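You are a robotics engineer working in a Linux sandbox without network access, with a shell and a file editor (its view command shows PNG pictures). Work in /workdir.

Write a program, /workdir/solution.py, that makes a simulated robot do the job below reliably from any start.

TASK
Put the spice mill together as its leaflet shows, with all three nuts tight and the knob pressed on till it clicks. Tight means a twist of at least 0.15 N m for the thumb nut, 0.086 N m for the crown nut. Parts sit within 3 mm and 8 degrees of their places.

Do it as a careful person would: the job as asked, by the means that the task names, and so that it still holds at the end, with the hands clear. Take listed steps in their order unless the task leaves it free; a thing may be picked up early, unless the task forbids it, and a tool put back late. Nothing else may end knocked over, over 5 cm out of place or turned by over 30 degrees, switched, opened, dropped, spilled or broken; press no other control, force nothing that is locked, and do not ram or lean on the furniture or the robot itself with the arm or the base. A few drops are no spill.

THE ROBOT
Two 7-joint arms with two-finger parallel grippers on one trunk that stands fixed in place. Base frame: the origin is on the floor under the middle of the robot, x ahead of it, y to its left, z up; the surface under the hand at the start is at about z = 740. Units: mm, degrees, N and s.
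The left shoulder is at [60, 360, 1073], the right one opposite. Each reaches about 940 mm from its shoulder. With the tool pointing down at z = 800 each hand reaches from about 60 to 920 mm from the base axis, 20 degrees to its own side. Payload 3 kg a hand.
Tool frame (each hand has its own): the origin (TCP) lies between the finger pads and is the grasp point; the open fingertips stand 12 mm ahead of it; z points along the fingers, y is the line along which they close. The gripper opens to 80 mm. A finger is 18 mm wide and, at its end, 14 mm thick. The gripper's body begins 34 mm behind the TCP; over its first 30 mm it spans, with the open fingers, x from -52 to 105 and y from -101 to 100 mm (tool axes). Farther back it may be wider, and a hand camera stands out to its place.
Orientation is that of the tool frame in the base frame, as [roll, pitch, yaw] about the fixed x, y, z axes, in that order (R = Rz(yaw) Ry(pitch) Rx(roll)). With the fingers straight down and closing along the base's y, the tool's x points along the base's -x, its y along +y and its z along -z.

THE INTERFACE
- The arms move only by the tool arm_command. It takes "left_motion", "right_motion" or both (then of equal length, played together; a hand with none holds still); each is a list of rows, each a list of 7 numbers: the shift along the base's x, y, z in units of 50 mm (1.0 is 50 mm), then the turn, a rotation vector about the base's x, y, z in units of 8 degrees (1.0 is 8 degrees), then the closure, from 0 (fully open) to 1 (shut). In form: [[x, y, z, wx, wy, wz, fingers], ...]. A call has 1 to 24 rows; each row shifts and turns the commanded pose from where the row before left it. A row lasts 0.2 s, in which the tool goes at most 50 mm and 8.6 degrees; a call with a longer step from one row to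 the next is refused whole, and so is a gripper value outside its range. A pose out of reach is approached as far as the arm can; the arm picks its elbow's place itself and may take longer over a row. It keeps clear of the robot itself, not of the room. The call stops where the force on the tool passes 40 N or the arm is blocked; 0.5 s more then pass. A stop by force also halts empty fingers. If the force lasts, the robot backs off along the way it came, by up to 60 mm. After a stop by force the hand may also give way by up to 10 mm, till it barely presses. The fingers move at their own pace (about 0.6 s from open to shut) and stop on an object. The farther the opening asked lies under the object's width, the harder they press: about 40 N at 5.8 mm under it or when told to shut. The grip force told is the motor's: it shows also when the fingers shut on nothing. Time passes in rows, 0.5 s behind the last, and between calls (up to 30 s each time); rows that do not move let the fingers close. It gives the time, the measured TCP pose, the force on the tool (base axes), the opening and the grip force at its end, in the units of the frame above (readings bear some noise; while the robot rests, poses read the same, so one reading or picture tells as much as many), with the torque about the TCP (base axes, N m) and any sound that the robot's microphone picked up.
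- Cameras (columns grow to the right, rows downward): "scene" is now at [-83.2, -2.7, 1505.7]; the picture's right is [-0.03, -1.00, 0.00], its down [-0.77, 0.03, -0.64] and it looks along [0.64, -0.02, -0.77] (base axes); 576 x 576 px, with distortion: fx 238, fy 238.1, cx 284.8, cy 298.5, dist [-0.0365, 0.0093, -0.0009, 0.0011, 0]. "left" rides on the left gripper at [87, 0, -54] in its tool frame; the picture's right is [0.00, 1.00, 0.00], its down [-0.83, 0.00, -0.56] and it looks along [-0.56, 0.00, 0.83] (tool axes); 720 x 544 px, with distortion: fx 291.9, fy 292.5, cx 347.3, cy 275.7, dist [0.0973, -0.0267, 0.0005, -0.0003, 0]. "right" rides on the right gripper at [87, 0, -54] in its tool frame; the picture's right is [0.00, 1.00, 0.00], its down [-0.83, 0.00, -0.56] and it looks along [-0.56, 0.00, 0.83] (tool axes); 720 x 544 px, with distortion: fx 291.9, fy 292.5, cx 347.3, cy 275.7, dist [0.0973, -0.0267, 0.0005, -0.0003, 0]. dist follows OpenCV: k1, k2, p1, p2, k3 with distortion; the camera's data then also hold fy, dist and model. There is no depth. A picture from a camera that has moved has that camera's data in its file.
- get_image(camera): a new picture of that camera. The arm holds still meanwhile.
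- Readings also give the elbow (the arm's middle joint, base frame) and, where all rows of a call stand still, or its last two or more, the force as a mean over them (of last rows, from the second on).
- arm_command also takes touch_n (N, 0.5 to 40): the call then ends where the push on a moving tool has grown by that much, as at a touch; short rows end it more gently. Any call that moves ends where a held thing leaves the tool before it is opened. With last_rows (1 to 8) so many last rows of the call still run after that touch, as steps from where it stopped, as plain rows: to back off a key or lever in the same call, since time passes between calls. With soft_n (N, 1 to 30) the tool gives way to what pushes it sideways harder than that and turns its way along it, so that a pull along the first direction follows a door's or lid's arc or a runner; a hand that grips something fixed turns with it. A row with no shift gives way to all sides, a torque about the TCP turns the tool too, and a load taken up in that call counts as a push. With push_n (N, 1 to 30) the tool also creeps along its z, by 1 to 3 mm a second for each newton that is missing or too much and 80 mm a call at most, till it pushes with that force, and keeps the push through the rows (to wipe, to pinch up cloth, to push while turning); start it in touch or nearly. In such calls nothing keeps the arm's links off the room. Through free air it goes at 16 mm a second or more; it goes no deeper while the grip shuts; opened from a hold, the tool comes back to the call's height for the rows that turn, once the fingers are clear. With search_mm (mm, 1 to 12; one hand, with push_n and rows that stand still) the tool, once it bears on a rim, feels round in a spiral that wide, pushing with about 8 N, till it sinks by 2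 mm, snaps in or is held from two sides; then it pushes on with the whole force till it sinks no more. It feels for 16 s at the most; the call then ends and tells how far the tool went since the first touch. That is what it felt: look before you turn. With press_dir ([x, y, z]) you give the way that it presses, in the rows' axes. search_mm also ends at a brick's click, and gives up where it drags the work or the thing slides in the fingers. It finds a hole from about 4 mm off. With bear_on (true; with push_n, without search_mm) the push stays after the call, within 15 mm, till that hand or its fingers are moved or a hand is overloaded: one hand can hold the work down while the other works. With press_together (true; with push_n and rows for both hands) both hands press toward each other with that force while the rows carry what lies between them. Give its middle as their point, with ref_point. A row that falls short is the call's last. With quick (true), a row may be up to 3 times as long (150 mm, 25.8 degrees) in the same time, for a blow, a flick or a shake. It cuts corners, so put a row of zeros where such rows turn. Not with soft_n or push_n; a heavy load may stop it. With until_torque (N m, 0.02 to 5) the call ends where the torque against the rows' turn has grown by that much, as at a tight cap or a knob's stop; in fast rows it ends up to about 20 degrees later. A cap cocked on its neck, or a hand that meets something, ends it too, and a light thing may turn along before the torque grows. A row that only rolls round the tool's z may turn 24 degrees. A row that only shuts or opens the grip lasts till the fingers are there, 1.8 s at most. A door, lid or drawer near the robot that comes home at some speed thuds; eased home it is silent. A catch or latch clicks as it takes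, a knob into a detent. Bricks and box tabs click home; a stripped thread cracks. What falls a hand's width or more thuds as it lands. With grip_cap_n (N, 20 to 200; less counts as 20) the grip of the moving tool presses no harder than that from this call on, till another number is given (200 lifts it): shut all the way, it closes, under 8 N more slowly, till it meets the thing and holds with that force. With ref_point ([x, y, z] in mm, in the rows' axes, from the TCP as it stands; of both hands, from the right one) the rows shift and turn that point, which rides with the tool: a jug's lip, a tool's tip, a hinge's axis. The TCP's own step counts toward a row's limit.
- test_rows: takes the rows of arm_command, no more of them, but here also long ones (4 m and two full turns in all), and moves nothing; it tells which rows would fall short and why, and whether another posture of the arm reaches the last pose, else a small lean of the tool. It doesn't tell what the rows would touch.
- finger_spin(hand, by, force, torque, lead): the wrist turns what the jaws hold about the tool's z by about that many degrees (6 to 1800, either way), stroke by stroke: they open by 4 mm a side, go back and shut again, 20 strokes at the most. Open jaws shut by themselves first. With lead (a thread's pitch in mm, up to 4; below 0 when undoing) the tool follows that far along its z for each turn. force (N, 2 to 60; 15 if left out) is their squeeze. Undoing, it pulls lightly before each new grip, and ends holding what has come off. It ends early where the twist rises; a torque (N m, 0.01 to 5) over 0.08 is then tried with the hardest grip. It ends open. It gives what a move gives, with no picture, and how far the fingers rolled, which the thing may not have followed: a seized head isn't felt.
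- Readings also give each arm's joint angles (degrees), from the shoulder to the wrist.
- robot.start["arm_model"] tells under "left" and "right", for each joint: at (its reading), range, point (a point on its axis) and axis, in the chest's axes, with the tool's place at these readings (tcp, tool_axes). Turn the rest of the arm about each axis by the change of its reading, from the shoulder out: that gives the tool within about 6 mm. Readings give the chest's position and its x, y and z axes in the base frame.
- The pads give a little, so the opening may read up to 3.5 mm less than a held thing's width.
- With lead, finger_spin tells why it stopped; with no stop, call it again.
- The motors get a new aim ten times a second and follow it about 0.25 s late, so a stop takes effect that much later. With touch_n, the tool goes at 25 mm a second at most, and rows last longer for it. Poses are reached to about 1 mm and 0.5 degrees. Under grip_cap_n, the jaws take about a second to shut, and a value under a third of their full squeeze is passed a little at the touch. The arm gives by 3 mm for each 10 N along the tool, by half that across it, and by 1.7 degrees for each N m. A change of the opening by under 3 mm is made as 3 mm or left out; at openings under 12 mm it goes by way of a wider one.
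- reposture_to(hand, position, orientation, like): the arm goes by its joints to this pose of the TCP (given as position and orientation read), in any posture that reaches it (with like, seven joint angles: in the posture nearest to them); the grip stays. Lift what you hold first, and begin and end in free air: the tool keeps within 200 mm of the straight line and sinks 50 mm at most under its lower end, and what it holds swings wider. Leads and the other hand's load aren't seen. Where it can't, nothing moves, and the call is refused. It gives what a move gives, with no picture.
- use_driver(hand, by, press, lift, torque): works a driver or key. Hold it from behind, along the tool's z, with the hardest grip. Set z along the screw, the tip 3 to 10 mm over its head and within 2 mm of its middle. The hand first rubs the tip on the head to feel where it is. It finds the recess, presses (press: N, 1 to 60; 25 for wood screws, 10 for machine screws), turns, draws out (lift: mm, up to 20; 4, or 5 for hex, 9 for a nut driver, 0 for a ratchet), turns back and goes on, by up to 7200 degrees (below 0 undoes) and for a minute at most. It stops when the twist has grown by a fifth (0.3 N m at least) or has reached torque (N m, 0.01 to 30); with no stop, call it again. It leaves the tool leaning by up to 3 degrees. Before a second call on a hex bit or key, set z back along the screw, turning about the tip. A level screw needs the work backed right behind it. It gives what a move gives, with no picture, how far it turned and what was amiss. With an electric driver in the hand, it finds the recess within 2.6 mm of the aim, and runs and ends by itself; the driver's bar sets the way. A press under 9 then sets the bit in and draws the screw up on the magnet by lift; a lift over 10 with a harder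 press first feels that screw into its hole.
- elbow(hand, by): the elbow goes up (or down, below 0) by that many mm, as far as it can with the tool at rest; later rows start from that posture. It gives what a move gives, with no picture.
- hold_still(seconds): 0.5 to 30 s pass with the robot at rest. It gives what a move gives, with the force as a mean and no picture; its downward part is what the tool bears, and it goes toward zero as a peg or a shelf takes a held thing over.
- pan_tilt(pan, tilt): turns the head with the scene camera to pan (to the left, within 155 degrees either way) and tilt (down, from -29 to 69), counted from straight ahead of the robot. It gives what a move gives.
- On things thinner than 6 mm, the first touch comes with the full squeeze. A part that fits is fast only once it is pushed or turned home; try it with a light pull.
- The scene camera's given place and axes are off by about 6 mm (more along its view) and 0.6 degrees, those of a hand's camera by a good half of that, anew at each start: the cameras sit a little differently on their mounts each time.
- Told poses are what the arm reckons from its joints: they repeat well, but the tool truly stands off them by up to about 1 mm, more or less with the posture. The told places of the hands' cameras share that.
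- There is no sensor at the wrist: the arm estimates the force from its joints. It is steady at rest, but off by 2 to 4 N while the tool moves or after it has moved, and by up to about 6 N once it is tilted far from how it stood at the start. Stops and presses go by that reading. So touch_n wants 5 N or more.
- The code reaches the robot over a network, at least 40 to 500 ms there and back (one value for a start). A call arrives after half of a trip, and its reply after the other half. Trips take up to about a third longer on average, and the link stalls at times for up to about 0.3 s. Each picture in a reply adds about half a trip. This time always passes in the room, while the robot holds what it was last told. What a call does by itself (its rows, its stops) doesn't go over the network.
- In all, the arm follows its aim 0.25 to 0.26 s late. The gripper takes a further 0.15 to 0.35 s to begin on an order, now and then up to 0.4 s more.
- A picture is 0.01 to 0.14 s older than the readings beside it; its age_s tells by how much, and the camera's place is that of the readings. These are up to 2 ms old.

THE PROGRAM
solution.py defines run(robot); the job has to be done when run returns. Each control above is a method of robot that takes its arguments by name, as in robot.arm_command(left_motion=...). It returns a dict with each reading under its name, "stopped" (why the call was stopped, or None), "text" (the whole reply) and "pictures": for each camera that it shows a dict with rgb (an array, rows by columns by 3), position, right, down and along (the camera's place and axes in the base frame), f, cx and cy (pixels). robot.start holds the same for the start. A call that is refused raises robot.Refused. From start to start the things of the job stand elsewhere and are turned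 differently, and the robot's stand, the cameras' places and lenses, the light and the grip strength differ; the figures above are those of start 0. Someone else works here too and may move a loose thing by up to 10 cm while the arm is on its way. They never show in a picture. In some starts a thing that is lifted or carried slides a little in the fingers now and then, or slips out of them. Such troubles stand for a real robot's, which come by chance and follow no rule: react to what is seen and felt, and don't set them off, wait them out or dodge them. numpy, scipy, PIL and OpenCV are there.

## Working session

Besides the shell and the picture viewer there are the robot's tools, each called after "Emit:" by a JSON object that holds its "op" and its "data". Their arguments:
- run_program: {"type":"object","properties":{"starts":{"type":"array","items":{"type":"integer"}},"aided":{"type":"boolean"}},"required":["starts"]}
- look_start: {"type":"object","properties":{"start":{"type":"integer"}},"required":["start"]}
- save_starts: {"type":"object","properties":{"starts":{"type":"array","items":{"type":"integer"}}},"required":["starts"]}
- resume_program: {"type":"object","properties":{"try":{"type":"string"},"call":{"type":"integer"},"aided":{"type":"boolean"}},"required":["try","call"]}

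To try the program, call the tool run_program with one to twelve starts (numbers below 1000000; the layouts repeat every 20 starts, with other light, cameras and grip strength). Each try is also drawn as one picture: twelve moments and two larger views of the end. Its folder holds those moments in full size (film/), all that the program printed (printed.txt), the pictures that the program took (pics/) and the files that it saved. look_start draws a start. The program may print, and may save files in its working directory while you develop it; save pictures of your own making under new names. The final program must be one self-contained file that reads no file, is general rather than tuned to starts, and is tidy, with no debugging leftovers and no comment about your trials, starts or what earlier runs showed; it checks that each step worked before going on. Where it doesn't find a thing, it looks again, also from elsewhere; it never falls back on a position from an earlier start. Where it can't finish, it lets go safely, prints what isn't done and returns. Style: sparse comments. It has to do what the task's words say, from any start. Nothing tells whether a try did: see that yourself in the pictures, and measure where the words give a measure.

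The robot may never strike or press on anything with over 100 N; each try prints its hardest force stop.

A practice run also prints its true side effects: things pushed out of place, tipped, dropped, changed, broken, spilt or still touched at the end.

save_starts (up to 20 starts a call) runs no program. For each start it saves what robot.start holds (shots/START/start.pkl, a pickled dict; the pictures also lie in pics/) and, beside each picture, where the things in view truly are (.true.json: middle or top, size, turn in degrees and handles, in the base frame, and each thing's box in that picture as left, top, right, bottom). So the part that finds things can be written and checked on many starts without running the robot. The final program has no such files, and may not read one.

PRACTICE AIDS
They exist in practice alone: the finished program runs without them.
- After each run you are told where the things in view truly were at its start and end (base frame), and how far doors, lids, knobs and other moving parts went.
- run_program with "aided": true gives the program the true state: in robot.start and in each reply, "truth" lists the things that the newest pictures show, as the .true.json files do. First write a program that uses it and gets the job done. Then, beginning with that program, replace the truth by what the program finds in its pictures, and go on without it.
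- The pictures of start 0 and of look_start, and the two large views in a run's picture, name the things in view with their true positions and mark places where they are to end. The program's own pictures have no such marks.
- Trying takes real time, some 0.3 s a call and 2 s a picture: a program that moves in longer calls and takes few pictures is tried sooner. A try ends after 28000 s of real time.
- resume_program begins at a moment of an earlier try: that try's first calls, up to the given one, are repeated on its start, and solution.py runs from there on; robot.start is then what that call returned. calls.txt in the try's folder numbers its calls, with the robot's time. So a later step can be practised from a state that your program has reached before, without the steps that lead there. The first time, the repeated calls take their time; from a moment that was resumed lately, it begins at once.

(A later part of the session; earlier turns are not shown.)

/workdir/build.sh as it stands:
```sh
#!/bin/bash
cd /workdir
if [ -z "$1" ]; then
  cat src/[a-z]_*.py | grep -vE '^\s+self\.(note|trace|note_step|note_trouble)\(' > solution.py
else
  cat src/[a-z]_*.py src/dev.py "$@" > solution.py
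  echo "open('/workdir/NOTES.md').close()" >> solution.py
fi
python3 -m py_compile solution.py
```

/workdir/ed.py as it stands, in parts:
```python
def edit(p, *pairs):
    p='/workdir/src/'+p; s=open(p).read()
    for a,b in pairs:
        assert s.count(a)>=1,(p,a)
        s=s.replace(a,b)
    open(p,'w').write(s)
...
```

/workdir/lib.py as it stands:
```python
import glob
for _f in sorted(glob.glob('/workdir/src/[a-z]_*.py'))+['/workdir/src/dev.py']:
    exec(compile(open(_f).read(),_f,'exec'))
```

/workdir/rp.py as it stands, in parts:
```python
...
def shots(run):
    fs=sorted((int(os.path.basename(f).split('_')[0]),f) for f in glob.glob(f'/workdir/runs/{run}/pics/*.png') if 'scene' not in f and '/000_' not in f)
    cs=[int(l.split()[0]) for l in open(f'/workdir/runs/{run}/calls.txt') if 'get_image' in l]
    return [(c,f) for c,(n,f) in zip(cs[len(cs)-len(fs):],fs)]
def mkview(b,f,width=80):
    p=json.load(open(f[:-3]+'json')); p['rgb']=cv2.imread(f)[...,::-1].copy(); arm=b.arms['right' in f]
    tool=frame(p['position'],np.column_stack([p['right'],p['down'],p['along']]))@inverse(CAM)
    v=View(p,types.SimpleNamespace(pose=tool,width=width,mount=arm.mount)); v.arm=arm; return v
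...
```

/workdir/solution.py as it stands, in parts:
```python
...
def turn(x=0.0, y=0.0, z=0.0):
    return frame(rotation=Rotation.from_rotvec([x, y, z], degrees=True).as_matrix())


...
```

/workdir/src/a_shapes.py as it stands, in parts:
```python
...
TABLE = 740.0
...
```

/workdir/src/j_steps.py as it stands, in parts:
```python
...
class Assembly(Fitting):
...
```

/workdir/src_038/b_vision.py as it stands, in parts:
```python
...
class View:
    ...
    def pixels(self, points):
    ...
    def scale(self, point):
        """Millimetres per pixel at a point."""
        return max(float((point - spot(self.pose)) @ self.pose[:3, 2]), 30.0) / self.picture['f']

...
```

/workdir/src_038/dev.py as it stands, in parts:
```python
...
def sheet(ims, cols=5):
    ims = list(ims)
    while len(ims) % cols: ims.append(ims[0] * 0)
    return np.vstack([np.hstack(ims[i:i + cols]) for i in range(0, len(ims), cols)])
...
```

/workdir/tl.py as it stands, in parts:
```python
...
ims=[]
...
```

```bash
cd /workdir; sleep 200; cat /tmp/t7a.txt /tmp/t7b.txt | cut -c1-520
```

```text
0 T BOX <coll0@440,-240> (cranR) (knobL24) The spice mill is put  497c 19s 0 []
1 T <ring90@480,-190> (ringR) !the ring did not come down level[put_down<put_down<carry<fetch] <spac90@470,40> (spacR24) <hopp0@380,270> <thum90@650,-340> (thumR47) (cranR) (knobR24) The spice mill is put  560c 19s 0 []
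2 T (thumR24) BOX (knobR15) <cone180@470,240> (coneL24) (coneL30) <thum180@470,-280> (thumL47) <cran172@660,-130> (cranR15) (cranL24) (crowR30) (knobR24) The spice mill is put  642c 40s 12 [('r', 745, -112, 923, 63, 30), ('r', 745, -112, 923, 55, 30)]
3 T BOX <ring90@510,200> (ringL) !the ring did not come down level[put_down<put_down<carry<fetch] <thum180@440,220> (thumL24) (thumR) <wash0@760,-310> <cran172@770,-280> (cranR47) (cranL24) <crow90@410,-240> (crowL24) (knobR) (knobR24) The spice mill is put  611c 28s 0 []
4 T BOX <hopp0@540,270> (thumR) (knobR24) The spice mill is put  508c 19s 0 []
5 T (spacL15) BOX (washR) (thumR) <wash0@520,50> <coll0@500,-360> <cran90@480,200> (cranR24) (knobR) (knobL24) The spice mill is put  565c 36s 0 []
10 T BOX (cranL) <knob180@690,-140> (knobR24) The spice mill is put  521c 21s 0 []
11 T (washR) BOX (thumL15) (drawR) <cone180@750,-240> (coneR24) (coneR30) <hopp0@610,-330> <thum90@590,-330> (thumR) (thumR24) <thum90@470,0> (cranR) <knob180@560,280> (knobL24) The spice mill is put  635c 50s 0 []
12 T BOX <cone104@790,-80> !there is no way to take the cone[fetch<bring<bring<stack] Not done: the cone bur 183c 17s 0 []
13 T (drawR) (collR) (spacR15) BOX <spac90@680,-110> (spacR30) <thum90@620,150> (thumL47) (knobR24) The spice mill is put  547c 35s 0 []
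14 - BOX <thum90@790,130> (thumL) (thumR24) (collR15) <cran172@680,280> (cranL24) <crow90@440,-330> (crowR24) <knob90@730,130> (knobL24) The spice mill is put  579c 24s 0 []
15 - (drawR) (coneL30) (thumR) BOX <spac90@630,-240> (spacR) (spacR24) <hopp0@430,-260> (thumR15) <thum90@780,-130> (thumR24) (cranR) (knobR24) (knobL24) The spice mill is put  600c 57s 0 []
```

```bash
cd /workdir; sed -n 1276p solution.py; cat lint.py | head -30; cat /tmp/t7a.txt /tmp/t7b.txt | cut -c1-420 | grep -E '^(6|7|8|9|16|17|18|19) '
```

```text
        moves = [turn(z=yaw) @ turn(x=tilt) for yaw in range(0, shape.period or 1, 4) for tilt in ((0, 10, -10) if name == 'ring' else (0,))]
import ast,re,collections
s=open('solution.py').read(); t=ast.parse(s)
words=collections.Counter(re.findall(r'[A-Za-z_]\w*',s))
for n in ast.walk(t):
    if isinstance(n,(ast.FunctionDef,ast.ClassDef)) and words[n.name]<2: print('unused',n.name)
    if isinstance(n,ast.FunctionDef):
        st={x.id for x in ast.walk(n) if isinstance(x,ast.Name) and isinstance(x.ctx,ast.Store)}|{a.arg for a in n.args.args}
        ld={x.id for x in ast.walk(n) if isinstance(x,ast.Name) and isinstance(x.ctx,ast.Load)}
        for v in st-ld-{'_','self'}: print('unused var',n.name,v)
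for n in t.body:
    if isinstance(n,ast.Assign):
        for x in ast.walk(n):
            if isinstance(x,ast.Name) and isinstance(x.ctx,ast.Store) and words[x.id]<2: print('unused const',x.id)
at=collections.Counter(); 
for n in ast.walk(t):
    if isinstance(n,ast.Attribute) and isinstance(n.ctx,ast.Load): at[n.attr]+=1
for n in ast.walk(t):
    if isinstance(n,ast.Attribute) and isinstance(n.ctx,ast.Store) and not at[n.attr]: print('unused attr',n.attr)
    if isinstance(n,ast.ClassDef):
        for m in n.body:
            if isinstance(m,ast.FunctionDef) and not at[m.name] and not m.name.startswith('__'): print('unused method',m.name)
import builtins
defined={x.id for x in ast.walk(t) if isinstance(x,ast.Name) and isinstance(x.ctx,ast.Store)}|{x.name for x in ast.walk(t) if isinstance(x,(ast.FunctionDef,ast.ClassDef))}|{x.arg for x in ast.walk(t) if isinstance(x,ast.arg)}|set(dir(builtins))|{'collections','functools','heapq','itertools','cv2','np','Rotation','trouble'}
for x in ast.walk(t):
    if isinstance(x,ast.Name) and x.id not in defined: print('undefined',x.id,x.lineno)
print('long',[i+1 for i,l in enumerate(s.split('\n')) if len(l)>140])
```

```bash
cd /workdir; python3 - <<'E'
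from ed import *
edit('f_survey.py',("""        moves = [turn(z=yaw) @ turn(x=tilt) for yaw in range(0, shape.period or 1, 4) for tilt in ((0, 10, -10) if name == 'ring' else (0,))]
""","""        tilts = (0, 10, -10) if name == 'ring' else (0,)
        moves = [turn(z=yaw) @ turn(x=tilt) for yaw in range(0, shape.period or 1, 4) for tilt in tilts]
"""))
E
./build.sh; python3 lint.py; sleep 100; cat /tmp/t7a.txt /tmp/t7b.txt | cut -c1-420 | grep -E '^(6|7|8|9|16|17|18|19) '; cp solution.py clean_040.py; rm -rf src_040; cp -r src src_040
```

```text
unused run
long []
6 T (coneL) BOX (collR) (spacR15) <thum90@460,-240> (thumR24) <cran172@770,-310> (cranR24) <crow90@440,0> (crowR24) (knobR15) (knobL24) The spice mill is put  607c 58s 0 []
7 T BOX <cone104@430,-120> (coneL30) <thum180@580,-230> (thumR24) <thum90@790,-190> (thumR) <crow90@680,150> (crowL) (crowL24) (knobR47) The spice mill is put  580c 29s 0 []
8 T BOX (knobL) (thumR15) (thumR) <coll0@520,140> <cran90@670,-380> (cranR47) <crow90@560,-230> (crowR24) (knobR24) The spice mill is put  564c 28s 0 []
9 T (ringR) BOX <spin93@590,-290> (spinR) <hopp0@700,-330> <thum180@530,170> (thumL24) (thumR) <wash0@410,-40> (knobL24) The spice mill is put  558c 35s 0 []
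16 - (spacL15) BOX (coneR) <cone104@790,230> (coneL20) (coneR30) <coll0@380,-60> (knobR24) The spice mill is put  550c 31s 0 []
17 - (thumR) BOX <cone104@550,-310> (coneR30) <hopp0@410,-180> <coll0@420,10> <cran90@570,-280> (cranL24) (knobR24) The spice mill is put  539c 26s 0 []
18 - (collR) BOX <spin93@510,-320> <cone180@390,90> (coneL24) (coneL30) <ring90@520,-120> (ringR) !the ring did not come down level[put_down<put_down<carry<fetch] <spac90@450,-300> (spacR24) <thum180@540,230> (thumL24) <wash0@410,190> (knobR) (knobL24) The spice mill is put  615c 38s 0 []
19 - BOX (coneL15) <ring90@430,10> (ringL) !the ring did not come down level[put_down<put_down<carry<fetch] (thumR) <coll0@410,-160> <cran90@620,-60> (cranR) (cranL24) (knobR24) The spice mill is put  578c 21s 0 []
```

Emit:
{"op": "run_program", "data": {"starts": [54,55,56,57,58,59,60,61,62,63], "aided": false}}

```text
start 54: the program ran to its end; ended at 1923 s after 1077 calls; force stops 0; side effects: none; picture: runs/040_start54/film.png
truly, at the start (base frame, mm): spice mill box middle [688.0, -60.0, 788.0], turned 77.0 degrees; mill drawer middle [587.0, -430.0, 760.0], turned -84.0 degrees; mill spindle middle [672.0, 95.0, 798.0], turned -108.0 degrees; cone burr middle [382.0, 219.0, 750.0], turned -43.0 degrees; ring burr middle [474.0, -7.0, 748.0], turned -109.0 degrees; brass spacer middle [490.0, 163.0, 750.0], turned -136.0 degrees; mill hopper middle [660.0, 255.0, 761.0], turned 68.0 degrees; nylon washer middle [715.0, -259.0, 742.0], turned 2.0 degrees; copper collar middle [640.0, -232.0, 744.0], turned -164.0 degrees; mill crank middle [409.0, -182.0, 750.0], turned -18.0 degrees; thumb nut middle [554.0, 7.0, 747.0], turned 92.0 degrees; thumb nut middle [809.0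, -306.0, 747.0], turned 22.0 degrees; crown nut middle [737.0, -346.0, 749.0], turned -172.0 degrees; crank knob middle [564.0, -234.0, 753.0], turned -18.0 degrees; spindle block middle [672.0, 95.0, 751.0], turned -108.0 degrees; orange dot key middle [620.0, -515.0, 749.0], turned -90.0 degrees
truly, at the end (base frame, mm): spice mill box middle [618.0, -103.0, 788.0], turned -88.0 degrees; mill drawer middle [584.0, -104.0, 770.0], turned -88.0 degrees; ring burr middle [619.0, -102.0, 818.0], turned -88.0 degrees; mill hopper middle [619.0, -103.0, 839.0], turned 92.0 degrees; copper collar middle [619.0, -104.0, 869.0], turned -153.0 degrees; mill crank middle [620.0, -140.0, 883.0], turned -89.0 degrees; thumb nut middle [674.0, -43.0, 829.0], turned 79.0 degrees; thumb nut middle [562.0, -163.0, 829.0], turned 21.0 degrees; crown nut middle [619.0, -104.0, 891.0], turned 164.0 degrees; crank knob middle [620.0, -174.0, 898.0], turned -135.0 degrees; orange dot key middle [620.0, -515.0, 749.0], turned -90.0 degrees; yellow dot key middle [620.0, -604.0, 749.0], turned -90.0 degrees; sharp key middle [645.0, -562.0, 754.0], turned -90.0 degrees; pink dot key middle [619.0, -668.0, 749.0], turned -90.0 degrees; sharp key middle [645.0, -708.0, 754.0], turned -90.0 degrees; teal dot key middle [620.0, -756.0, 749.0], turned -90.0 degrees
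Trouble with the cone burr: the cone has slid in the fingers.
Trouble with the crown nut: the crown nut could not be lifted.
Trouble with tightening the crown nut: the crank does not show on the spindle.
The spice mill is put together.

start 55: the program ran to its end; ended at 2405 s after 1486 calls; force stops 1, the hardest at 40 N; side effects: none; picture: runs/040_start55/film.png
truly, at the start (base frame, mm): spice mill box middle [760.0, 40.0, 788.0], turned -90.0 degrees; mill drawer middle [654.0, -141.0, 760.0], turned -111.0 degrees; mill spindle middle [621.0, 85.0, 798.0], turned -80.0 degrees; cone burr middle [622.0, -17.0, 750.0], turned -84.0 degrees; ring burr middle [816.0, 193.0, 748.0], turned 22.0 degrees; brass spacer middle [858.0, -89.0, 750.0], turned 91.0 degrees; mill hopper middle [762.0, 346.0, 761.0], turned -91.0 degrees; nylon washer middle [767.0, -197.0, 742.0], turned 34.0 degrees; copper collar middle [473.0, -40.0, 744.0], turned -142.0 degrees; mill crank middle [658.0, -330.0, 750.0], turned 61.0 degrees; thumb nut middle [871.0, -197.0, 747.0], turned 153.0 degrees; thumb nut middle [780.0, -95.0, 747.0], turned -130.0 degrees; crown nut middle [709.0, -241.0, 749.0], turned 84.0 degrees; crank knob middle [889.0, -286.0, 753.0], turned 118.0 degrees; spindle block middle [621.0, 85.0, 751.0], turned -80.0 degrees; orange dot key middle [720.0, -415.0, 749.0], turned -90.0 degrees
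truly, at the end (base frame, mm): spice mill box middle [631.0, -79.0, 788.0], turned -82.0 degrees; mill drawer middle [596.0, -85.0, 770.0], turned -82.0 degrees; ring burr middle [630.0, -79.0, 818.0], turned -82.0 degrees; mill hopper middle [631.0, -80.0, 839.0], turned 98.0 degrees; copper collar middle [631.0, -81.0, 869.0], turned -141.0 degrees; mill crank middle [636.0, -117.0, 883.0], turned -81.0 degrees; thumb nut middle [581.0, -145.0, 829.0], turned 139.0 degrees; thumb nut middle [680.0, -14.0, 829.0], turned 150.0 degrees; crown nut middle [630.0, -81.0, 891.0], turned 21.0 degrees; crank knob middle [641.0, -151.0, 897.0], turned 137.0 degrees; yellow dot key middle [720.0, -504.0, 749.0], turned -90.0 degrees; pink dot key middle [719.0, -568.0, 749.0], turned -90.0 degrees; teal dot key middle [720.0, -657.0, 749.0], turned -90.0 degrees; sharp key middle [745.0, -608.0, 754.0], turned -90.0 degrees
Trouble with the knob: the knob does not go down.
Trouble with the knob: the knob does not go down.
Trouble with the knob: the knob does not go down.
Trouble with the knob: the knob does not go down.
The spice mill is put together.

start 56: the program ran to its end; ended at 2371 s after 1469 calls; force stops 0; side effects: none; picture: runs/040_start56/film.png
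truly, at the start (base frame, mm): spice mill box middle [655.0, -39.0, 788.0], turned -11.0 degrees; mill drawer middle [463.0, -86.0, 760.0], turned 90.0 degrees; mill spindle middle [597.0, 120.0, 798.0], turned -85.0 degrees; cone burr middle [515.0, 54.0, 750.0], turned 51.0 degrees; ring burr middle [495.0, 147.0, 748.0], turned 15.0 degrees; brass spacer middle [786.0, 42.0, 750.0], turned -167.0 degrees; mill hopper middle [677.0, 210.0, 761.0], turned -131.0 degrees; nylon washer middle [526.0, -202.0, 742.0], turned 166.0 degrees; copper collar middle [532.0, -335.0, 744.0], turned -52.0 degrees; mill crank middle [588.0, -309.0, 750.0], turned -95.0 degrees; thumb nut middle [446.0, -220.0, 747.0], turned -58.0 degrees; thumb nut middle [738.0, -232.0, 747.0], turned 26.0 degrees; crown nut middle [835.0, -358.0, 749.0], turned 42.0 degrees; crank knob middle [659.0, -256.0, 753.0], turned -1.0 degrees; spindle block middle [597.0, 120.0, 751.0], turned -85.0 degrees; orange dot key middle [620.0, -515.0, 749.0], turned -90.0 degrees
truly, at the end (base frame, mm): spice mill box middle [631.0, -73.0, 788.0], turned -80.0 degrees; mill drawer middle [597.0, -80.0, 770.0], turned -80.0 degrees; ring burr middle [630.0, -73.0, 818.0], turned -80.0 degrees; mill hopper middle [631.0, -73.0, 839.0], turned 100.0 degrees; copper collar middle [631.0, -74.0, 869.0], turned -83.0 degrees; mill crank middle [637.0, -110.0, 883.0], turned -80.0 degrees; thumb nut middle [678.0, -6.0, 829.0], turned -116.0 degrees; thumb nut middle [584.0, -140.0, 829.0], turned 74.0 degrees; crown nut middle [631.0, -74.0, 891.0], turned 17.0 degrees; crank knob middle [643.0, -144.0, 897.0], turned -39.0 degrees; orange dot key middle [620.0, -515.0, 749.0], turned -90.0 degrees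; yellow dot key middle [620.0, -604.0, 749.0], turned -90.0 degrees; sharp key middle [645.0, -562.0, 754.0], turned -90.0 degrees; pink dot key middle [619.0, -668.0, 749.0], turned -90.0 degrees; sharp key middle [645.0, -708.0, 754.0], turned -90.0 degrees; teal dot key middle [620.0, -756.0, 749.0], turned -90.0 degrees
Trouble with the crank: the crank has slid in the fingers.
Trouble with the crank: the crank does not go down.
Trouble with the crank: the crank does not go down.
Trouble with the crank: the right hand was stopped on its way (stopped in row 3 (right hand): the held thing left the tool; the commanded pose is now the measured one).
Trouble with the crown nut: the crown nut could not be lifted.
Trouble with the knob: the left hand was stopped on its way (stopped in row 24 (left hand): the held thing left the tool; the commanded pose is now the measured one).
The spice mill is put together.

start 57: the program ran to its end; ended at 1815 s after 1116 calls; force stops 0; side effects: none; picture: runs/040_start57/film.png
truly, at the start (base frame, mm): spice mill box middle [719.0, -76.0, 788.0], turned -73.0 degrees; mill drawer middle [614.0, -268.0, 760.0], turned 109.0 degrees; mill spindle middle [613.0, 84.0, 798.0], turned -69.0 degrees; cone burr middle [519.0, 192.0, 750.0], turned -137.0 degrees; ring burr middle [504.0, 11.0, 748.0], turned 5.0 degrees; brass spacer middle [560.0, -156.0, 750.0], turned 40.0 degrees; mill hopper middle [739.0, 213.0, 761.0], turned -133.0 degrees; nylon washer middle [497.0, -49.0, 742.0], turned 145.0 degrees; copper collar middle [463.0, -210.0, 744.0], turned 138.0 degrees; mill crank middle [874.0, -402.0, 750.0], turned 14.0 degrees; thumb nut middle [781.0, -245.0, 747.0], turned -105.0 degrees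; thumb nut middle [576.0, -107.0, 747.0], turned -80.0 degrees; crown nut middle [589.0, -366.0, 749.0], turned -30.0 degrees; crank knob middle [520.0, -357.0, 753.0], turned -163.0 degrees; spindle block middle [613.0, 84.0, 751.0], turned -69.0 degrees
truly, at the end (base frame, mm): spice mill box middle [657.0, -45.0, 788.0], turned -81.0 degrees; mill drawer middle [623.0, -50.0, 770.0], turned -81.0 degrees; cone burr middle [658.0, -45.0, 817.0], turned -166.0 degrees; ring burr middle [657.0, -45.0, 818.0], turned -81.0 degrees; brass spacer middle [657.0, -46.0, 837.0], turned -64.0 degrees; mill hopper middle [658.0, -45.0, 839.0], turned -81.0 degrees; copper collar middle [658.0, -45.0, 869.0], turned 116.0 degrees; mill crank middle [663.0, -82.0, 883.0], turned -81.0 degrees; thumb nut middle [609.0, -111.0, 829.0], turned -145.0 degrees; thumb nut middle [705.0, 22.0, 829.0], turned -98.0 degrees; crown nut middle [657.0, -46.0, 891.0], turned -58.0 degrees; crank knob middle [669.0, -115.0, 897.0], turned -86.0 degrees; orange dot key middle [670.0, -515.0, 749.0], turned -90.0 degrees; yellow dot key middle [670.0, -604.0, 749.0], turned -90.0 degrees; sharp key middle [695.0, -562.0, 754.0], turned -90.0 degrees; pink dot key middle [669.0, -668.0, 749.0], turned -90.0 degrees
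Trouble with the drawer: the drawer is not where it was.
Trouble with the first thumb nut: the right hand was stopped on its way (stopped in row 6 (right hand): the held thing left the tool; the commanded pose is now the measured one).
Trouble with the crank: the crank could not be lifted.
The spice mill is put together.

start 58: the program ran to its end; ended at 1639 s after 914 calls; force stops 0; side effects: none; picture: runs/040_start58/film.png
truly, at the start (base frame, mm): spice mill box middle [662.0, 108.0, 788.0], turned -97.0 degrees; mill drawer middle [483.0, 39.0, 760.0], turned -84.0 degrees; mill spindle middle [713.0, 256.0, 798.0], turned -103.0 degrees; cone burr middle [494.0, 111.0, 750.0], turned -168.0 degrees; ring burr middle [405.0, 221.0, 748.0], turned 76.0 degrees; brass spacer middle [591.0, -112.0, 750.0], turned -135.0 degrees; mill hopper middle [685.0, 355.0, 761.0], turned -135.0 degrees; nylon washer middle [475.0, 188.0, 742.0], turned -7.0 degrees; copper collar middle [631.0, -31.0, 744.0], turned -3.0 degrees; mill crank middle [640.0, -176.0, 750.0], turned -23.0 degrees; thumb nut middle [772.0, -187.0, 747.0], turned 171.0 degrees; thumb nut middle [436.0, -182.0, 747.0], turned -25.0 degrees; crown nut middle [755.0, -138.0, 749.0], turned 143.0 degrees; crank knob middle [797.0, -297.0, 753.0], turned 167.0 degrees; orange dot key middle [620.0, -365.0, 749.0], turned -90.0 degrees; spindle block middle [713.0, 256.0, 751.0], turned -103.0 degrees
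truly, at the end (base frame, mm): spice mill box middle [674.0, 29.0, 788.0], turned -89.0 degrees; mill drawer middle [639.0, 29.0, 770.0], turned -89.0 degrees; ring burr middle [674.0, 30.0, 818.0], turned 90.0 degrees; mill hopper middle [674.0, 28.0, 839.0], turned -89.0 degrees; copper collar middle [674.0, 28.0, 869.0], turned -49.0 degrees; mill crank middle [674.0, -9.0, 882.0], turned -90.0 degrees; thumb nut middle [617.0, -30.0, 829.0], turned 115.0 degrees; thumb nut middle [732.0, 87.0, 829.0], turned -80.0 degrees; crown nut middle [674.0, 27.0, 891.0], turned 128.0 degrees; crank knob middle [674.0, -43.0, 897.0], turned -164.0 degrees; teal dot key middle [620.0, -606.0, 749.0], turned -90.0 degrees; sharp key middle [645.0, -558.0, 754.0], turned -90.0 degrees; pink dot key middle [619.0, -518.0, 749.0], turned -90.0 degrees; yellow dot key middle [620.0, -454.0, 749.0], turned -90.0 degrees; sharp key middle [645.0, -412.0, 754.0], turned -90.0 degrees; orange dot key middle [620.0, -365.0, 749.0], turned -90.0 degrees
Trouble with the drawer: the drawer is not where it was.
The spice mill is put together.

start 59: the program ran to its end; ended at 1700 s after 1060 calls; force stops 1, the hardest at 40 N; side effects: none; picture: runs/040_start59/film.png
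truly, at the start (base frame, mm): spice mill box middle [693.0, 33.0, 788.0], turned -96.0 degrees; mill drawer middle [470.0, -23.0, 760.0], turned -38.0 degrees; mill spindle middle [697.0, 217.0, 798.0], turned -84.0 degrees; cone burr middle [777.0, 245.0, 750.0], turned 156.0 degrees; ring burr middle [472.0, 317.0, 748.0], turned -34.0 degrees; brass spacer middle [706.0, -91.0, 750.0], turned 173.0 degrees; mill hopper middle [689.0, 378.0, 761.0], turned -108.0 degrees; nylon washer middle [494.0, 140.0, 742.0], turned 20.0 degrees; copper collar middle [567.0, 196.0, 744.0], turned -123.0 degrees; mill crank middle [692.0, -149.0, 750.0], turned 12.0 degrees; thumb nut middle [765.0, -232.0, 747.0], turned 125.0 degrees; thumb nut middle [769.0, -90.0, 747.0], turned -11.0 degrees; crown nut middle [658.0, -223.0, 749.0], turned -32.0 degrees; crank knob middle [671.0, -280.0, 753.0], turned 32.0 degrees; spindle block middle [697.0, 217.0, 751.0], turned -84.0 degrees
truly, at the end (base frame, mm): spice mill box middle [663.0, 42.0, 788.0], turned -81.0 degrees; mill drawer middle [629.0, 38.0, 770.0], turned -81.0 degrees; cone burr middle [663.0, 42.0, 817.0], turned 137.0 degrees; ring burr middle [663.0, 41.0, 818.0], turned -80.0 degrees; brass spacer middle [663.0, 42.0, 837.0], turned 62.0 degrees; mill hopper middle [663.0, 43.0, 839.0], turned -81.0 degrees; copper collar middle [663.0, 42.0, 869.0], turned -100.0 degrees; mill crank middle [669.0, 6.0, 883.0], turned -81.0 degrees; thumb nut middle [615.0, -24.0, 829.0], turned 102.0 degrees; thumb nut middle [712.0, 108.0, 829.0], turned -133.0 degrees; crown nut middle [663.0, 42.0, 891.0], turned -109.0 degrees; crank knob middle [674.0, -27.0, 898.0], turned -167.0 degrees; yellow dot key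 middle [670.0, -504.0, 749.0], turned -90.0 degrees; pink dot key middle [669.0, -568.0, 749.0], turned -90.0 degrees; teal dot key middle [670.0, -657.0, 749.0], turned -90.0 degrees; sharp key middle [695.0, -608.0, 754.0], turned -90.0 degrees
Trouble with the drawer: the right hand was stopped on its way (stopped in row 9 (right hand): the held thing left the tool; the commanded pose is now the measured one).
Trouble with the hopper: the hopper is not where it was.
Trouble with the crown nut: the crown nut could not be lifted.
The spice mill is put together.

start 60: the program ran to its end; ended at 1604 s after 901 calls; force stops 0; side effects: none; picture: runs/040_start60/film.png
truly, at the start (base frame, mm): spice mill box middle [638.0, -7.0, 788.0], turned -90.0 degrees; mill drawer middle [477.0, -247.0, 760.0], turned -96.0 degrees; mill spindle middle [582.0, 190.0, 798.0], turned -78.0 degrees; cone burr middle [710.0, 114.0, 750.0], turned 2.0 degrees; ring burr middle [377.0, 164.0, 748.0], turned -123.0 degrees; brass spacer middle [505.0, 93.0, 750.0], turned 91.0 degrees; mill hopper middle [685.0, 255.0, 761.0], turned -135.0 degrees; nylon washer middle [459.0, 117.0, 742.0], turned -116.0 degrees; copper collar middle [467.0, -21.0, 744.0], turned -160.0 degrees; mill crank middle [672.0, -189.0, 750.0], turned -15.0 degrees; thumb nut middle [746.0, -381.0, 747.0], turned 179.0 degrees; thumb nut middle [354.0, -258.0, 747.0], turned -119.0 degrees; crown nut middle [757.0, -161.0, 749.0], turned -36.0 degrees; crank knob middle [390.0, 29.0, 753.0], turned -136.0 degrees; spindle block middle [582.0, 190.0, 751.0], turned -78.0 degrees; orange dot key middle [620.0, -465.0, 749.0], turned -90.0 degrees
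truly, at the end (base frame, mm): spice mill box middle [628.0, -68.0, 788.0], turned -83.0 degrees; mill drawer middle [593.0, -71.0, 770.0], turned -83.0 degrees; ring burr middle [628.0, -68.0, 818.0], turned -82.0 degrees; mill hopper middle [628.0, -68.0, 839.0], turned -83.0 degrees; copper collar middle [628.0, -69.0, 869.0], turned -152.0 degrees; mill crank middle [633.0, -105.0, 883.0], turned -82.0 degrees; thumb nut middle [577.0, -133.0, 829.0], turned -171.0 degrees; thumb nut middle [678.0, -3.0, 829.0], turned -163.0 degrees; crown nut middle [628.0, -70.0, 891.0], turned -62.0 degrees; crank knob middle [637.0, -139.0, 897.0], turned -171.0 degrees; yellow dot key middle [620.0, -554.0, 749.0], turned -90.0 degrees; pink dot key middle [619.0, -618.0, 749.0], turned -90.0 degrees; sharp key middle [645.0, -512.0, 754.0], turned -90.0 degrees; orange dot key middle [620.0, -465.0, 749.0], turned -90.0 degrees; sharp key middle [645.0, -658.0, 754.0], turned -90.0 degrees; teal dot key middle [620.0, -706.0, 749.0], turned -90.0 degrees
Trouble with the drawer: the drawer has slid in the fingers.
The spice mill is put together.

start 61: the program ran to its end; ended at 1379 s after 865 calls; force stops 0; side effects: none; picture: runs/040_start61/film.png
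truly, at the start (base frame, mm): spice mill box middle [659.0, 32.0, 788.0], turned -90.0 degrees; mill drawer middle [722.0, -292.0, 760.0], turned 179.0 degrees; mill spindle middle [516.0, 177.0, 798.0], turned -80.0 degrees; cone burr middle [418.0, 260.0, 750.0], turned -86.0 degrees; ring burr middle [688.0, 185.0, 748.0], turned -155.0 degrees; brass spacer middle [472.0, -27.0, 750.0], turned -97.0 degrees; mill hopper middle [698.0, 337.0, 761.0], turned -98.0 degrees; nylon washer middle [744.0, -97.0, 742.0], turned 147.0 degrees; copper collar middle [427.0, -101.0, 744.0], turned -162.0 degrees; mill crank middle [559.0, -122.0, 750.0], turned -176.0 degrees; thumb nut middle [538.0, -68.0, 747.0], turned 145.0 degrees; thumb nut middle [686.0, -113.0, 747.0], turned 161.0 degrees; crown nut middle [643.0, -163.0, 749.0], turned 8.0 degrees; crank knob middle [623.0, -283.0, 753.0], turned 119.0 degrees; spindle block middle [516.0, 177.0, 751.0], turned -80.0 degrees; orange dot key middle [620.0, -415.0, 749.0], turned -90.0 degrees
truly, at the end (base frame, mm): spice mill box middle [658.0, 31.0, 788.0], turned -90.0 degrees; mill drawer middle [624.0, 32.0, 770.0], turned -90.0 degrees; ring burr middle [659.0, 31.0, 818.0], turned -90.0 degrees; mill hopper middle [658.0, 31.0, 839.0], turned -90.0 degrees; copper collar middle [657.0, 30.0, 869.0], turned 164.0 degrees; mill crank middle [658.0, -6.0, 883.0], turned -90.0 degrees; thumb nut middle [716.0, 89.0, 829.0], turned 172.0 degrees; thumb nut middle [601.0, -27.0, 829.0], turned 111.0 degrees; crown nut middle [658.0, 29.0, 891.0], turned -41.0 degrees; crank knob middle [658.0, -41.0, 897.0], turned 108.0 degrees; yellow dot key middle [620.0, -504.0, 749.0], turned -90.0 degrees; pink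 dot key middle [619.0, -568.0, 749.0], turned -90.0 degrees; sharp key middle [645.0, -608.0, 754.0], turned -90.0 degrees; teal dot key middle [620.0, -656.0, 749.0], turned -90.0 degrees; sharp key middle [645.0, -462.0, 754.0], turned -90.0 degrees; orange dot key middle [620.0, -415.0, 749.0], turned -90.0 degrees
Trouble with the drawer: the drawer is not where it was.
The spice mill is put together.

start 62: the program ran to its end; ended at 1650 s after 989 calls; force stops 1, the hardest at 49 N; side effects: none; picture: runs/040_start62/film.png
truly, at the start (base frame, mm): spice mill box middle [770.0, 104.0, 788.0], turned -97.0 degrees; mill drawer middle [460.0, -149.0, 760.0], turned 164.0 degrees; mill spindle middle [715.0, 251.0, 798.0], turned -100.0 degrees; cone burr middle [546.0, 205.0, 750.0], turned -93.0 degrees; ring burr middle [589.0, 407.0, 748.0], turned 66.0 degrees; brass spacer middle [533.0, 145.0, 750.0], turned -163.0 degrees; mill hopper middle [803.0, 402.0, 761.0], turned 18.0 degrees; nylon washer middle [710.0, -272.0, 742.0], turned -56.0 degrees; copper collar middle [626.0, 312.0, 744.0], turned -88.0 degrees; mill crank middle [615.0, 107.0, 750.0], turned 29.0 degrees; thumb nut middle [831.0, -58.0, 747.0], turned 19.0 degrees; thumb nut middle [933.0, -273.0, 747.0], turned 104.0 degrees; crown nut middle [746.0, -107.0, 749.0], turned -177.0 degrees; crank knob middle [539.0, -4.0, 753.0], turned 141.0 degrees; spindle block middle [715.0, 251.0, 751.0], turned -100.0 degrees
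truly, at the end (base frame, mm): spice mill box middle [600.0, -65.0, 788.0], turned -89.0 degrees; mill drawer middle [565.0, -65.0, 770.0], turned -89.0 degrees; cone burr middle [600.0, -65.0, 817.0], turned -82.0 degrees; ring burr middle [600.0, -65.0, 818.0], turned 91.0 degrees; mill hopper middle [600.0, -65.0, 839.0], turned 91.0 degrees; copper collar middle [600.0, -66.0, 869.0], turned -108.0 degrees; mill crank middle [600.0, -102.0, 883.0], turned -90.0 degrees; thumb nut middle [657.0, -6.0, 829.0], turned -34.0 degrees; thumb nut middle [542.0, -124.0, 829.0], turned 16.0 degrees; crown nut middle [600.0, -66.0, 891.0], turned -35.0 degrees; crank knob middle [600.0, -137.0, 897.0], turned 136.0 degrees; teal dot key middle [720.0, -606.0, 749.0], turned -90.0 degrees; pink dot key middle [719.0, -518.0, 749.0], turned -90.0 degrees; sharp key middle [745.0, -558.0, 754.0], turned -90.0 degrees; yellow dot key middle [720.0, -454.0, 749.0], turned -90.0 degrees
Trouble with the ring burr: the ring is not where it was.
The spice mill is put together.

start 63: the program ran to its end; ended at 1501 s after 835 calls; force stops 0; side effects: none; picture: runs/040_start63/film.png
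truly, at the start (base frame, mm): spice mill box middle [694.0, 59.0, 788.0], turned 13.0 degrees; mill drawer middle [578.0, -114.0, 760.0], turned -85.0 degrees; mill spindle middle [566.0, 232.0, 798.0], turned -119.0 degrees; cone burr middle [432.0, 324.0, 750.0], turned 4.0 degrees; ring burr middle [510.0, -25.0, 748.0], turned 25.0 degrees; brass spacer middle [763.0, -89.0, 750.0], turned 10.0 degrees; mill hopper middle [681.0, 306.0, 761.0], turned -134.0 degrees; nylon washer middle [371.0, 174.0, 742.0], turned -121.0 degrees; copper collar middle [339.0, -168.0, 744.0], turned -61.0 degrees; mill crank middle [584.0, -208.0, 750.0], turned -15.0 degrees; thumb nut middle [732.0, -224.0, 747.0], turned 164.0 degrees; thumb nut middle [596.0, -347.0, 747.0], turned -59.0 degrees; crown nut middle [378.0, -57.0, 749.0], turned -178.0 degrees; crank knob middle [739.0, -139.0, 753.0], turned 96.0 degrees; orange dot key middle [620.0, -415.0, 749.0], turned -90.0 degrees; sharp key middle [645.0, -462.0, 754.0], turned -90.0 degrees
truly, at the end (base frame, mm): spice mill box middle [643.0, 67.0, 788.0], turned -85.0 degrees; mill drawer middle [609.0, 63.0, 770.0], turned -85.0 degrees; cone burr middle [643.0, 67.0, 817.0], turned -3.0 degrees; ring burr middle [644.0, 67.0, 818.0], turned -84.0 degrees; brass spacer middle [643.0, 66.0, 837.0], turned 26.0 degrees; mill hopper middle [643.0, 67.0, 839.0], turned -84.0 degrees; copper collar middle [643.0, 67.0, 869.0], turned -73.0 degrees; mill crank middle [646.0, 30.0, 883.0], turned -86.0 degrees; thumb nut middle [696.0, 130.0, 829.0], turned 90.0 degrees; thumb nut middle [591.0, 4.0, 829.0], turned -50.0 degrees; crown nut middle [643.0, 66.0, 891.0], turned 102.0 degrees; crank knob middle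 [649.0, -4.0, 898.0], turned -144.0 degrees; yellow dot key middle [620.0, -504.0, 749.0], turned -90.0 degrees; pink dot key middle [619.0, -568.0, 749.0], turned -90.0 degrees; sharp key middle [645.0, -608.0, 754.0], turned -90.0 degrees; teal dot key middle [620.0, -656.0, 749.0], turned -90.0 degrees
The spice mill is put together.
```

```bash
cd /workdir; cmp solution.py clean_040.py && echo same; ls runs/040_start55; cat runs/040_start55/printed.txt; for s in 54 56 59 57; do echo == $s; grep -n -i -E "left the tool|thud|crack|stopped" runs/040_start$s/calls.txt | grep -v -i "touch" | cut -c1-220 | head -12; done; sed -n 1,3p runs/040_start54/calls.txt | cut -c1-300
```

```text
same
calls.txt
film
film.png
pics
printed.txt
solution.py
Trouble with the knob: the knob does not go down.
Trouble with the knob: the knob does not go down.
Trouble with the knob: the knob does not go down.
Trouble with the knob: the knob does not go down.
The spice mill is put together.
== 54
== 56
== 59
== 57
1 2.8 s arm_command
2 4.9 s arm_command
3 5.2 s get_image
```

View /workdir/runs/040_start55/film.png

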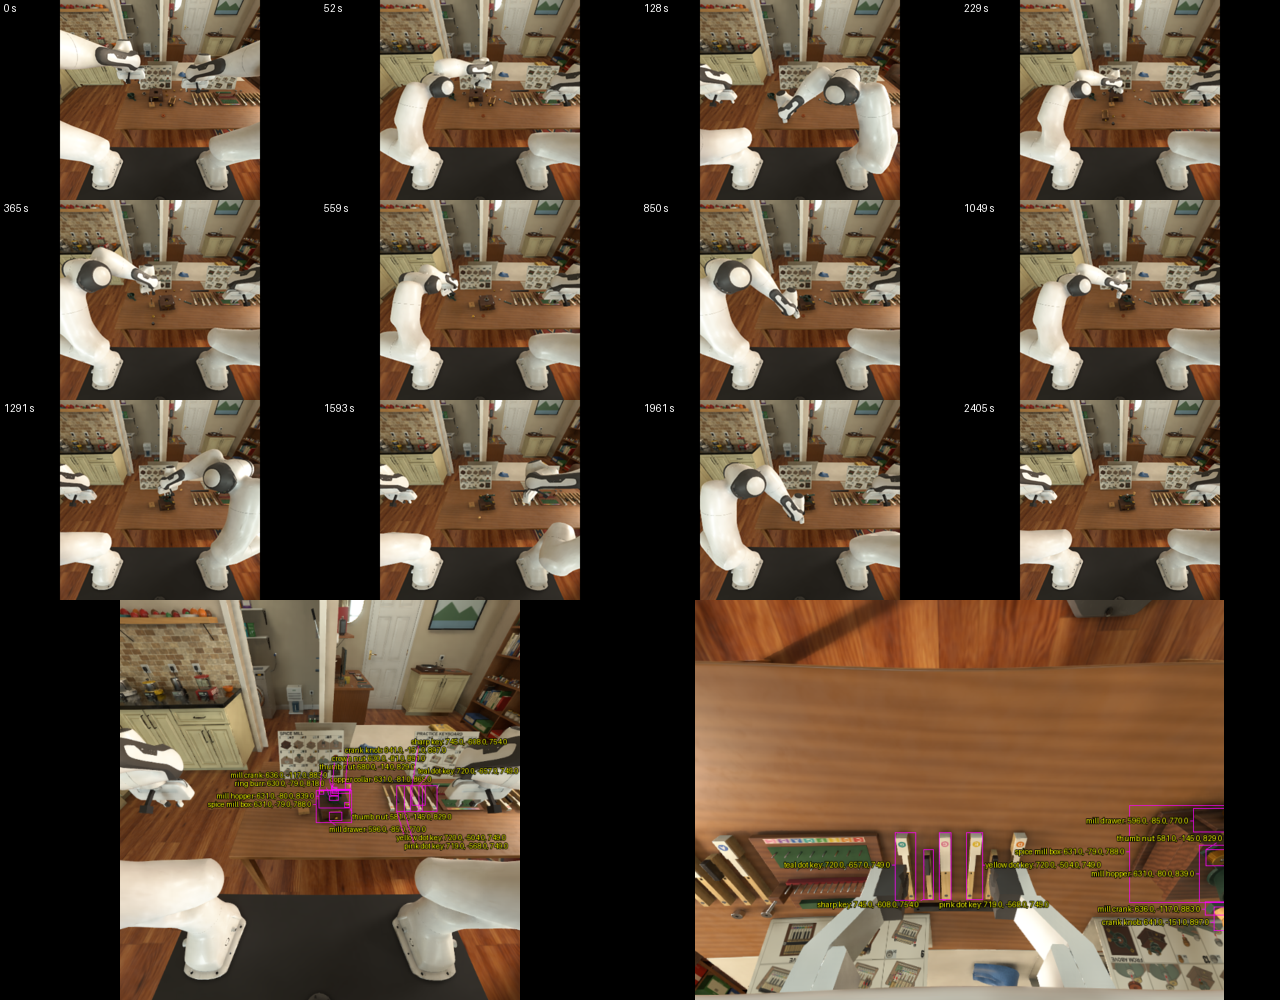

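```bash
cd /workdir; cat tl.py; cat cr.py; cat an.py | head -60; cut -d' ' -f4- runs/040_start55/calls.txt | sort | uniq -c; ls runs/040_start55/pics | tail -4
```

```text
# tl.py RUN from to [m] : list the pictures with the tool's pose; m: montage
from rp import *
run=sys.argv[1]; a,b_=int(sys.argv[2]),int(sys.argv[3])
T={int(l.split()[0]):l.split()[1] for l in open(f'/workdir/runs/{run}/calls.txt')}
ims=[]
for c,f in shots(run):
    if a<=c<=b_:
        p=json.load(open(f[:-3]+'json')); tool=frame(p['position'],np.column_stack([p['right'],p['down'],p['along']]))@inverse(CAM)
        s=f"c{c} {T[c]}s {'R' if 'right' in f else 'L'} {(spot(tool)-[0,0,TABLE]).round().astype(int)} f{facing(tool):.0f} l{lean_of(tool):.0f}"
        if len(sys.argv)>4:
            im=cv2.resize(cv2.imread(f)[::-1,::-1],(360,272)) ; cv2.putText(im,s,(3,14),0,.45,(0,255,255),1); ims.append(im)
        else: print(s)
if ims:
    k=int(sys.argv[5]) if len(sys.argv)>5 else 1; ims=ims[::k][:20]
    while len(ims)%5: ims.append(ims[0]*0)
    cv2.imwrite('/tmp/m.jpg',np.vstack([np.hstack(ims[i:i+5]) for i in range(0,len(ims),5)]))
# cr.py RUN x y z half calls... : crops round a point
from rp import *
run=sys.argv[1]; P=np.array([*map(float,sys.argv[2:5])])+[0,0,TABLE]; half=float(sys.argv[5]); cs=list(map(int,sys.argv[6:])); b=Assembly(R); ims=[]
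for c,f in shots(run):
    if c in cs:
        v=mkview(b,f); m=v.pixels(P); s=180/(half/v.scale(P))
        a=cv2.warpAffine(np.ascontiguousarray(v.picture['rgb'][...,::-1]),np.array([[-s,0,180+s*m[0]],[0,-s,180+s*m[1]]]),(360,360),flags=cv2.INTER_CUBIC)
        a=np.clip((a/255.)**.75*255,0,255).astype(np.uint8); cv2.putText(a,f'c{c}',(3,14),0,.5,(0,255,255),1); ims.append(a)
cv2.imwrite('/tmp/m.jpg',sheet(ims,min(len(ims),4)))
from rp import *
import pickle
def mounts(run):
    p=f'/workdir/pics/mount_{run}.pkl'
    if not os.path.exists(p):
        b=Assembly(R); fs=[f for n,f in shots(run)][:16]; Bench.note=lambda *a,**k:None
        vs=[mkview(b,f) for f in fs]; b.spot_box(vs[:8]); b.calibrate(vs); pickle.dump([a.mount for a in b.arms],open(p,'wb'))
    b=Assembly(R); Bench.note=lambda *a,**k:None
    for a,m in zip(b.arms,pickle.load(open(p,'rb'))): a.mount=m
    return b
def views(b,run,cs,width=40): d=dict(shots(run)); return [mkview(b,d[c],width) for c in cs]
def seat(b,name,s): t=Thing(name,b.box.pose@s); t.seat=s; b.things.append(t); return t
   1197 arm_command
     49 elbow
    240 get_image
988_right.json
988_right.png
992_right.json
992_right.png
```

```bash
cd /workdir; cat > ends.py <<'E'
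# ends.py: the last pictures of each try, cropped round the mill
from rp import *
ends={54:(618,-103),55:(631,-79),56:(631,-73),57:(657,-45),58:(674,29),59:(663,42),60:(628,-68),61:(658,31),62:(600,-65),63:(643,67)}
b=Assembly(R); ims=[]
for s,(x,y) in ends.items():
    c,f=shots(f'040_start{s}')[-2]
    v=mkview(b,f); P=np.array([x,y-20,TABLE+110.]); m=v.pixels(P); k=190/(125/v.scale(P))
    a=cv2.warpAffine(np.ascontiguousarray(v.picture['rgb'][...,::-1]),np.array([[-k,0,190+k*m[0]],[0,-k,190+k*m[1]]]),(380,380),flags=cv2.INTER_CUBIC)
    a=np.clip((a/255.)**.7*255,0,255).astype(np.uint8); cv2.putText(a,f'{s} c{c}',(3,16),0,.6,(0,255,255),1); ims.append(a)
cv2.imwrite('/tmp/m.jpg',sheet(ims,5))
E
OMP_NUM_THREADS=1 python3 ends.py; OMP_NUM_THREADS=1 python3 tl.py 040_start55 930 1130 | cut -c1-60
```

```text
c933 1580.2s R [434   5  78] f-209 l66
c944 1601.7s L [441  -2 180] f-4 l1
c946 1605.1s L [440  -2  74] f-74 l1
c956 1616.5s L [437   1  29] f-74 l1
c960 1621.9s L [ 640 -151  212] f-82 l1
c969 1631.0s L [ 639 -150  170] f-82 l1
c1015 1696.6s L [438   2  74] f-74 l1
c1023 1709.0s L [471 370 261] f20 l24
c1025 1711.2s L [671 370 260] f20 l12
c1027 1713.8s L [671 130 261] f20 l12
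c1029 1716.0s L [471 130 261] f20 l24
c1033 1723.8s R [ 471 -370  260] f-20 l24
c1035 1726.2s R [ 671 -371  260] f-20 l12
c1037 1728.6s R [ 670 -131  260] f-20 l12
c1039 1730.9s R [ 470 -131  260] f-20 l24
c1041 1736.7s R [492 -47 189] f26 l1
c1043 1739.1s R [ 617 -187  214] f26 l25
c1045 1742.5s R [613 -89 199] f86 l1
c1047 1746.9s R [614 -89 199] f-34 l1
c1050 1754.8s L [599  57 189] f-38 l1
c1052 1757.2s L [ 528 -116  214] f-38 l25
c1054 1760.7s L [616 -68 200] f22 l1
c1056 1764.9s L [615 -69 199] f-98 l1
c1059 1771.2s L [438   1 181] f-144 l1
c1061 1774.6s L [438   1  75] f-74 l1
c1071 1785.7s L [436   1  29] f-74 l1
c1075 1791.0s L [ 639 -151  214] f-82 l1
c1085 1800.9s L [ 641 -150  171] f-82 l1
```

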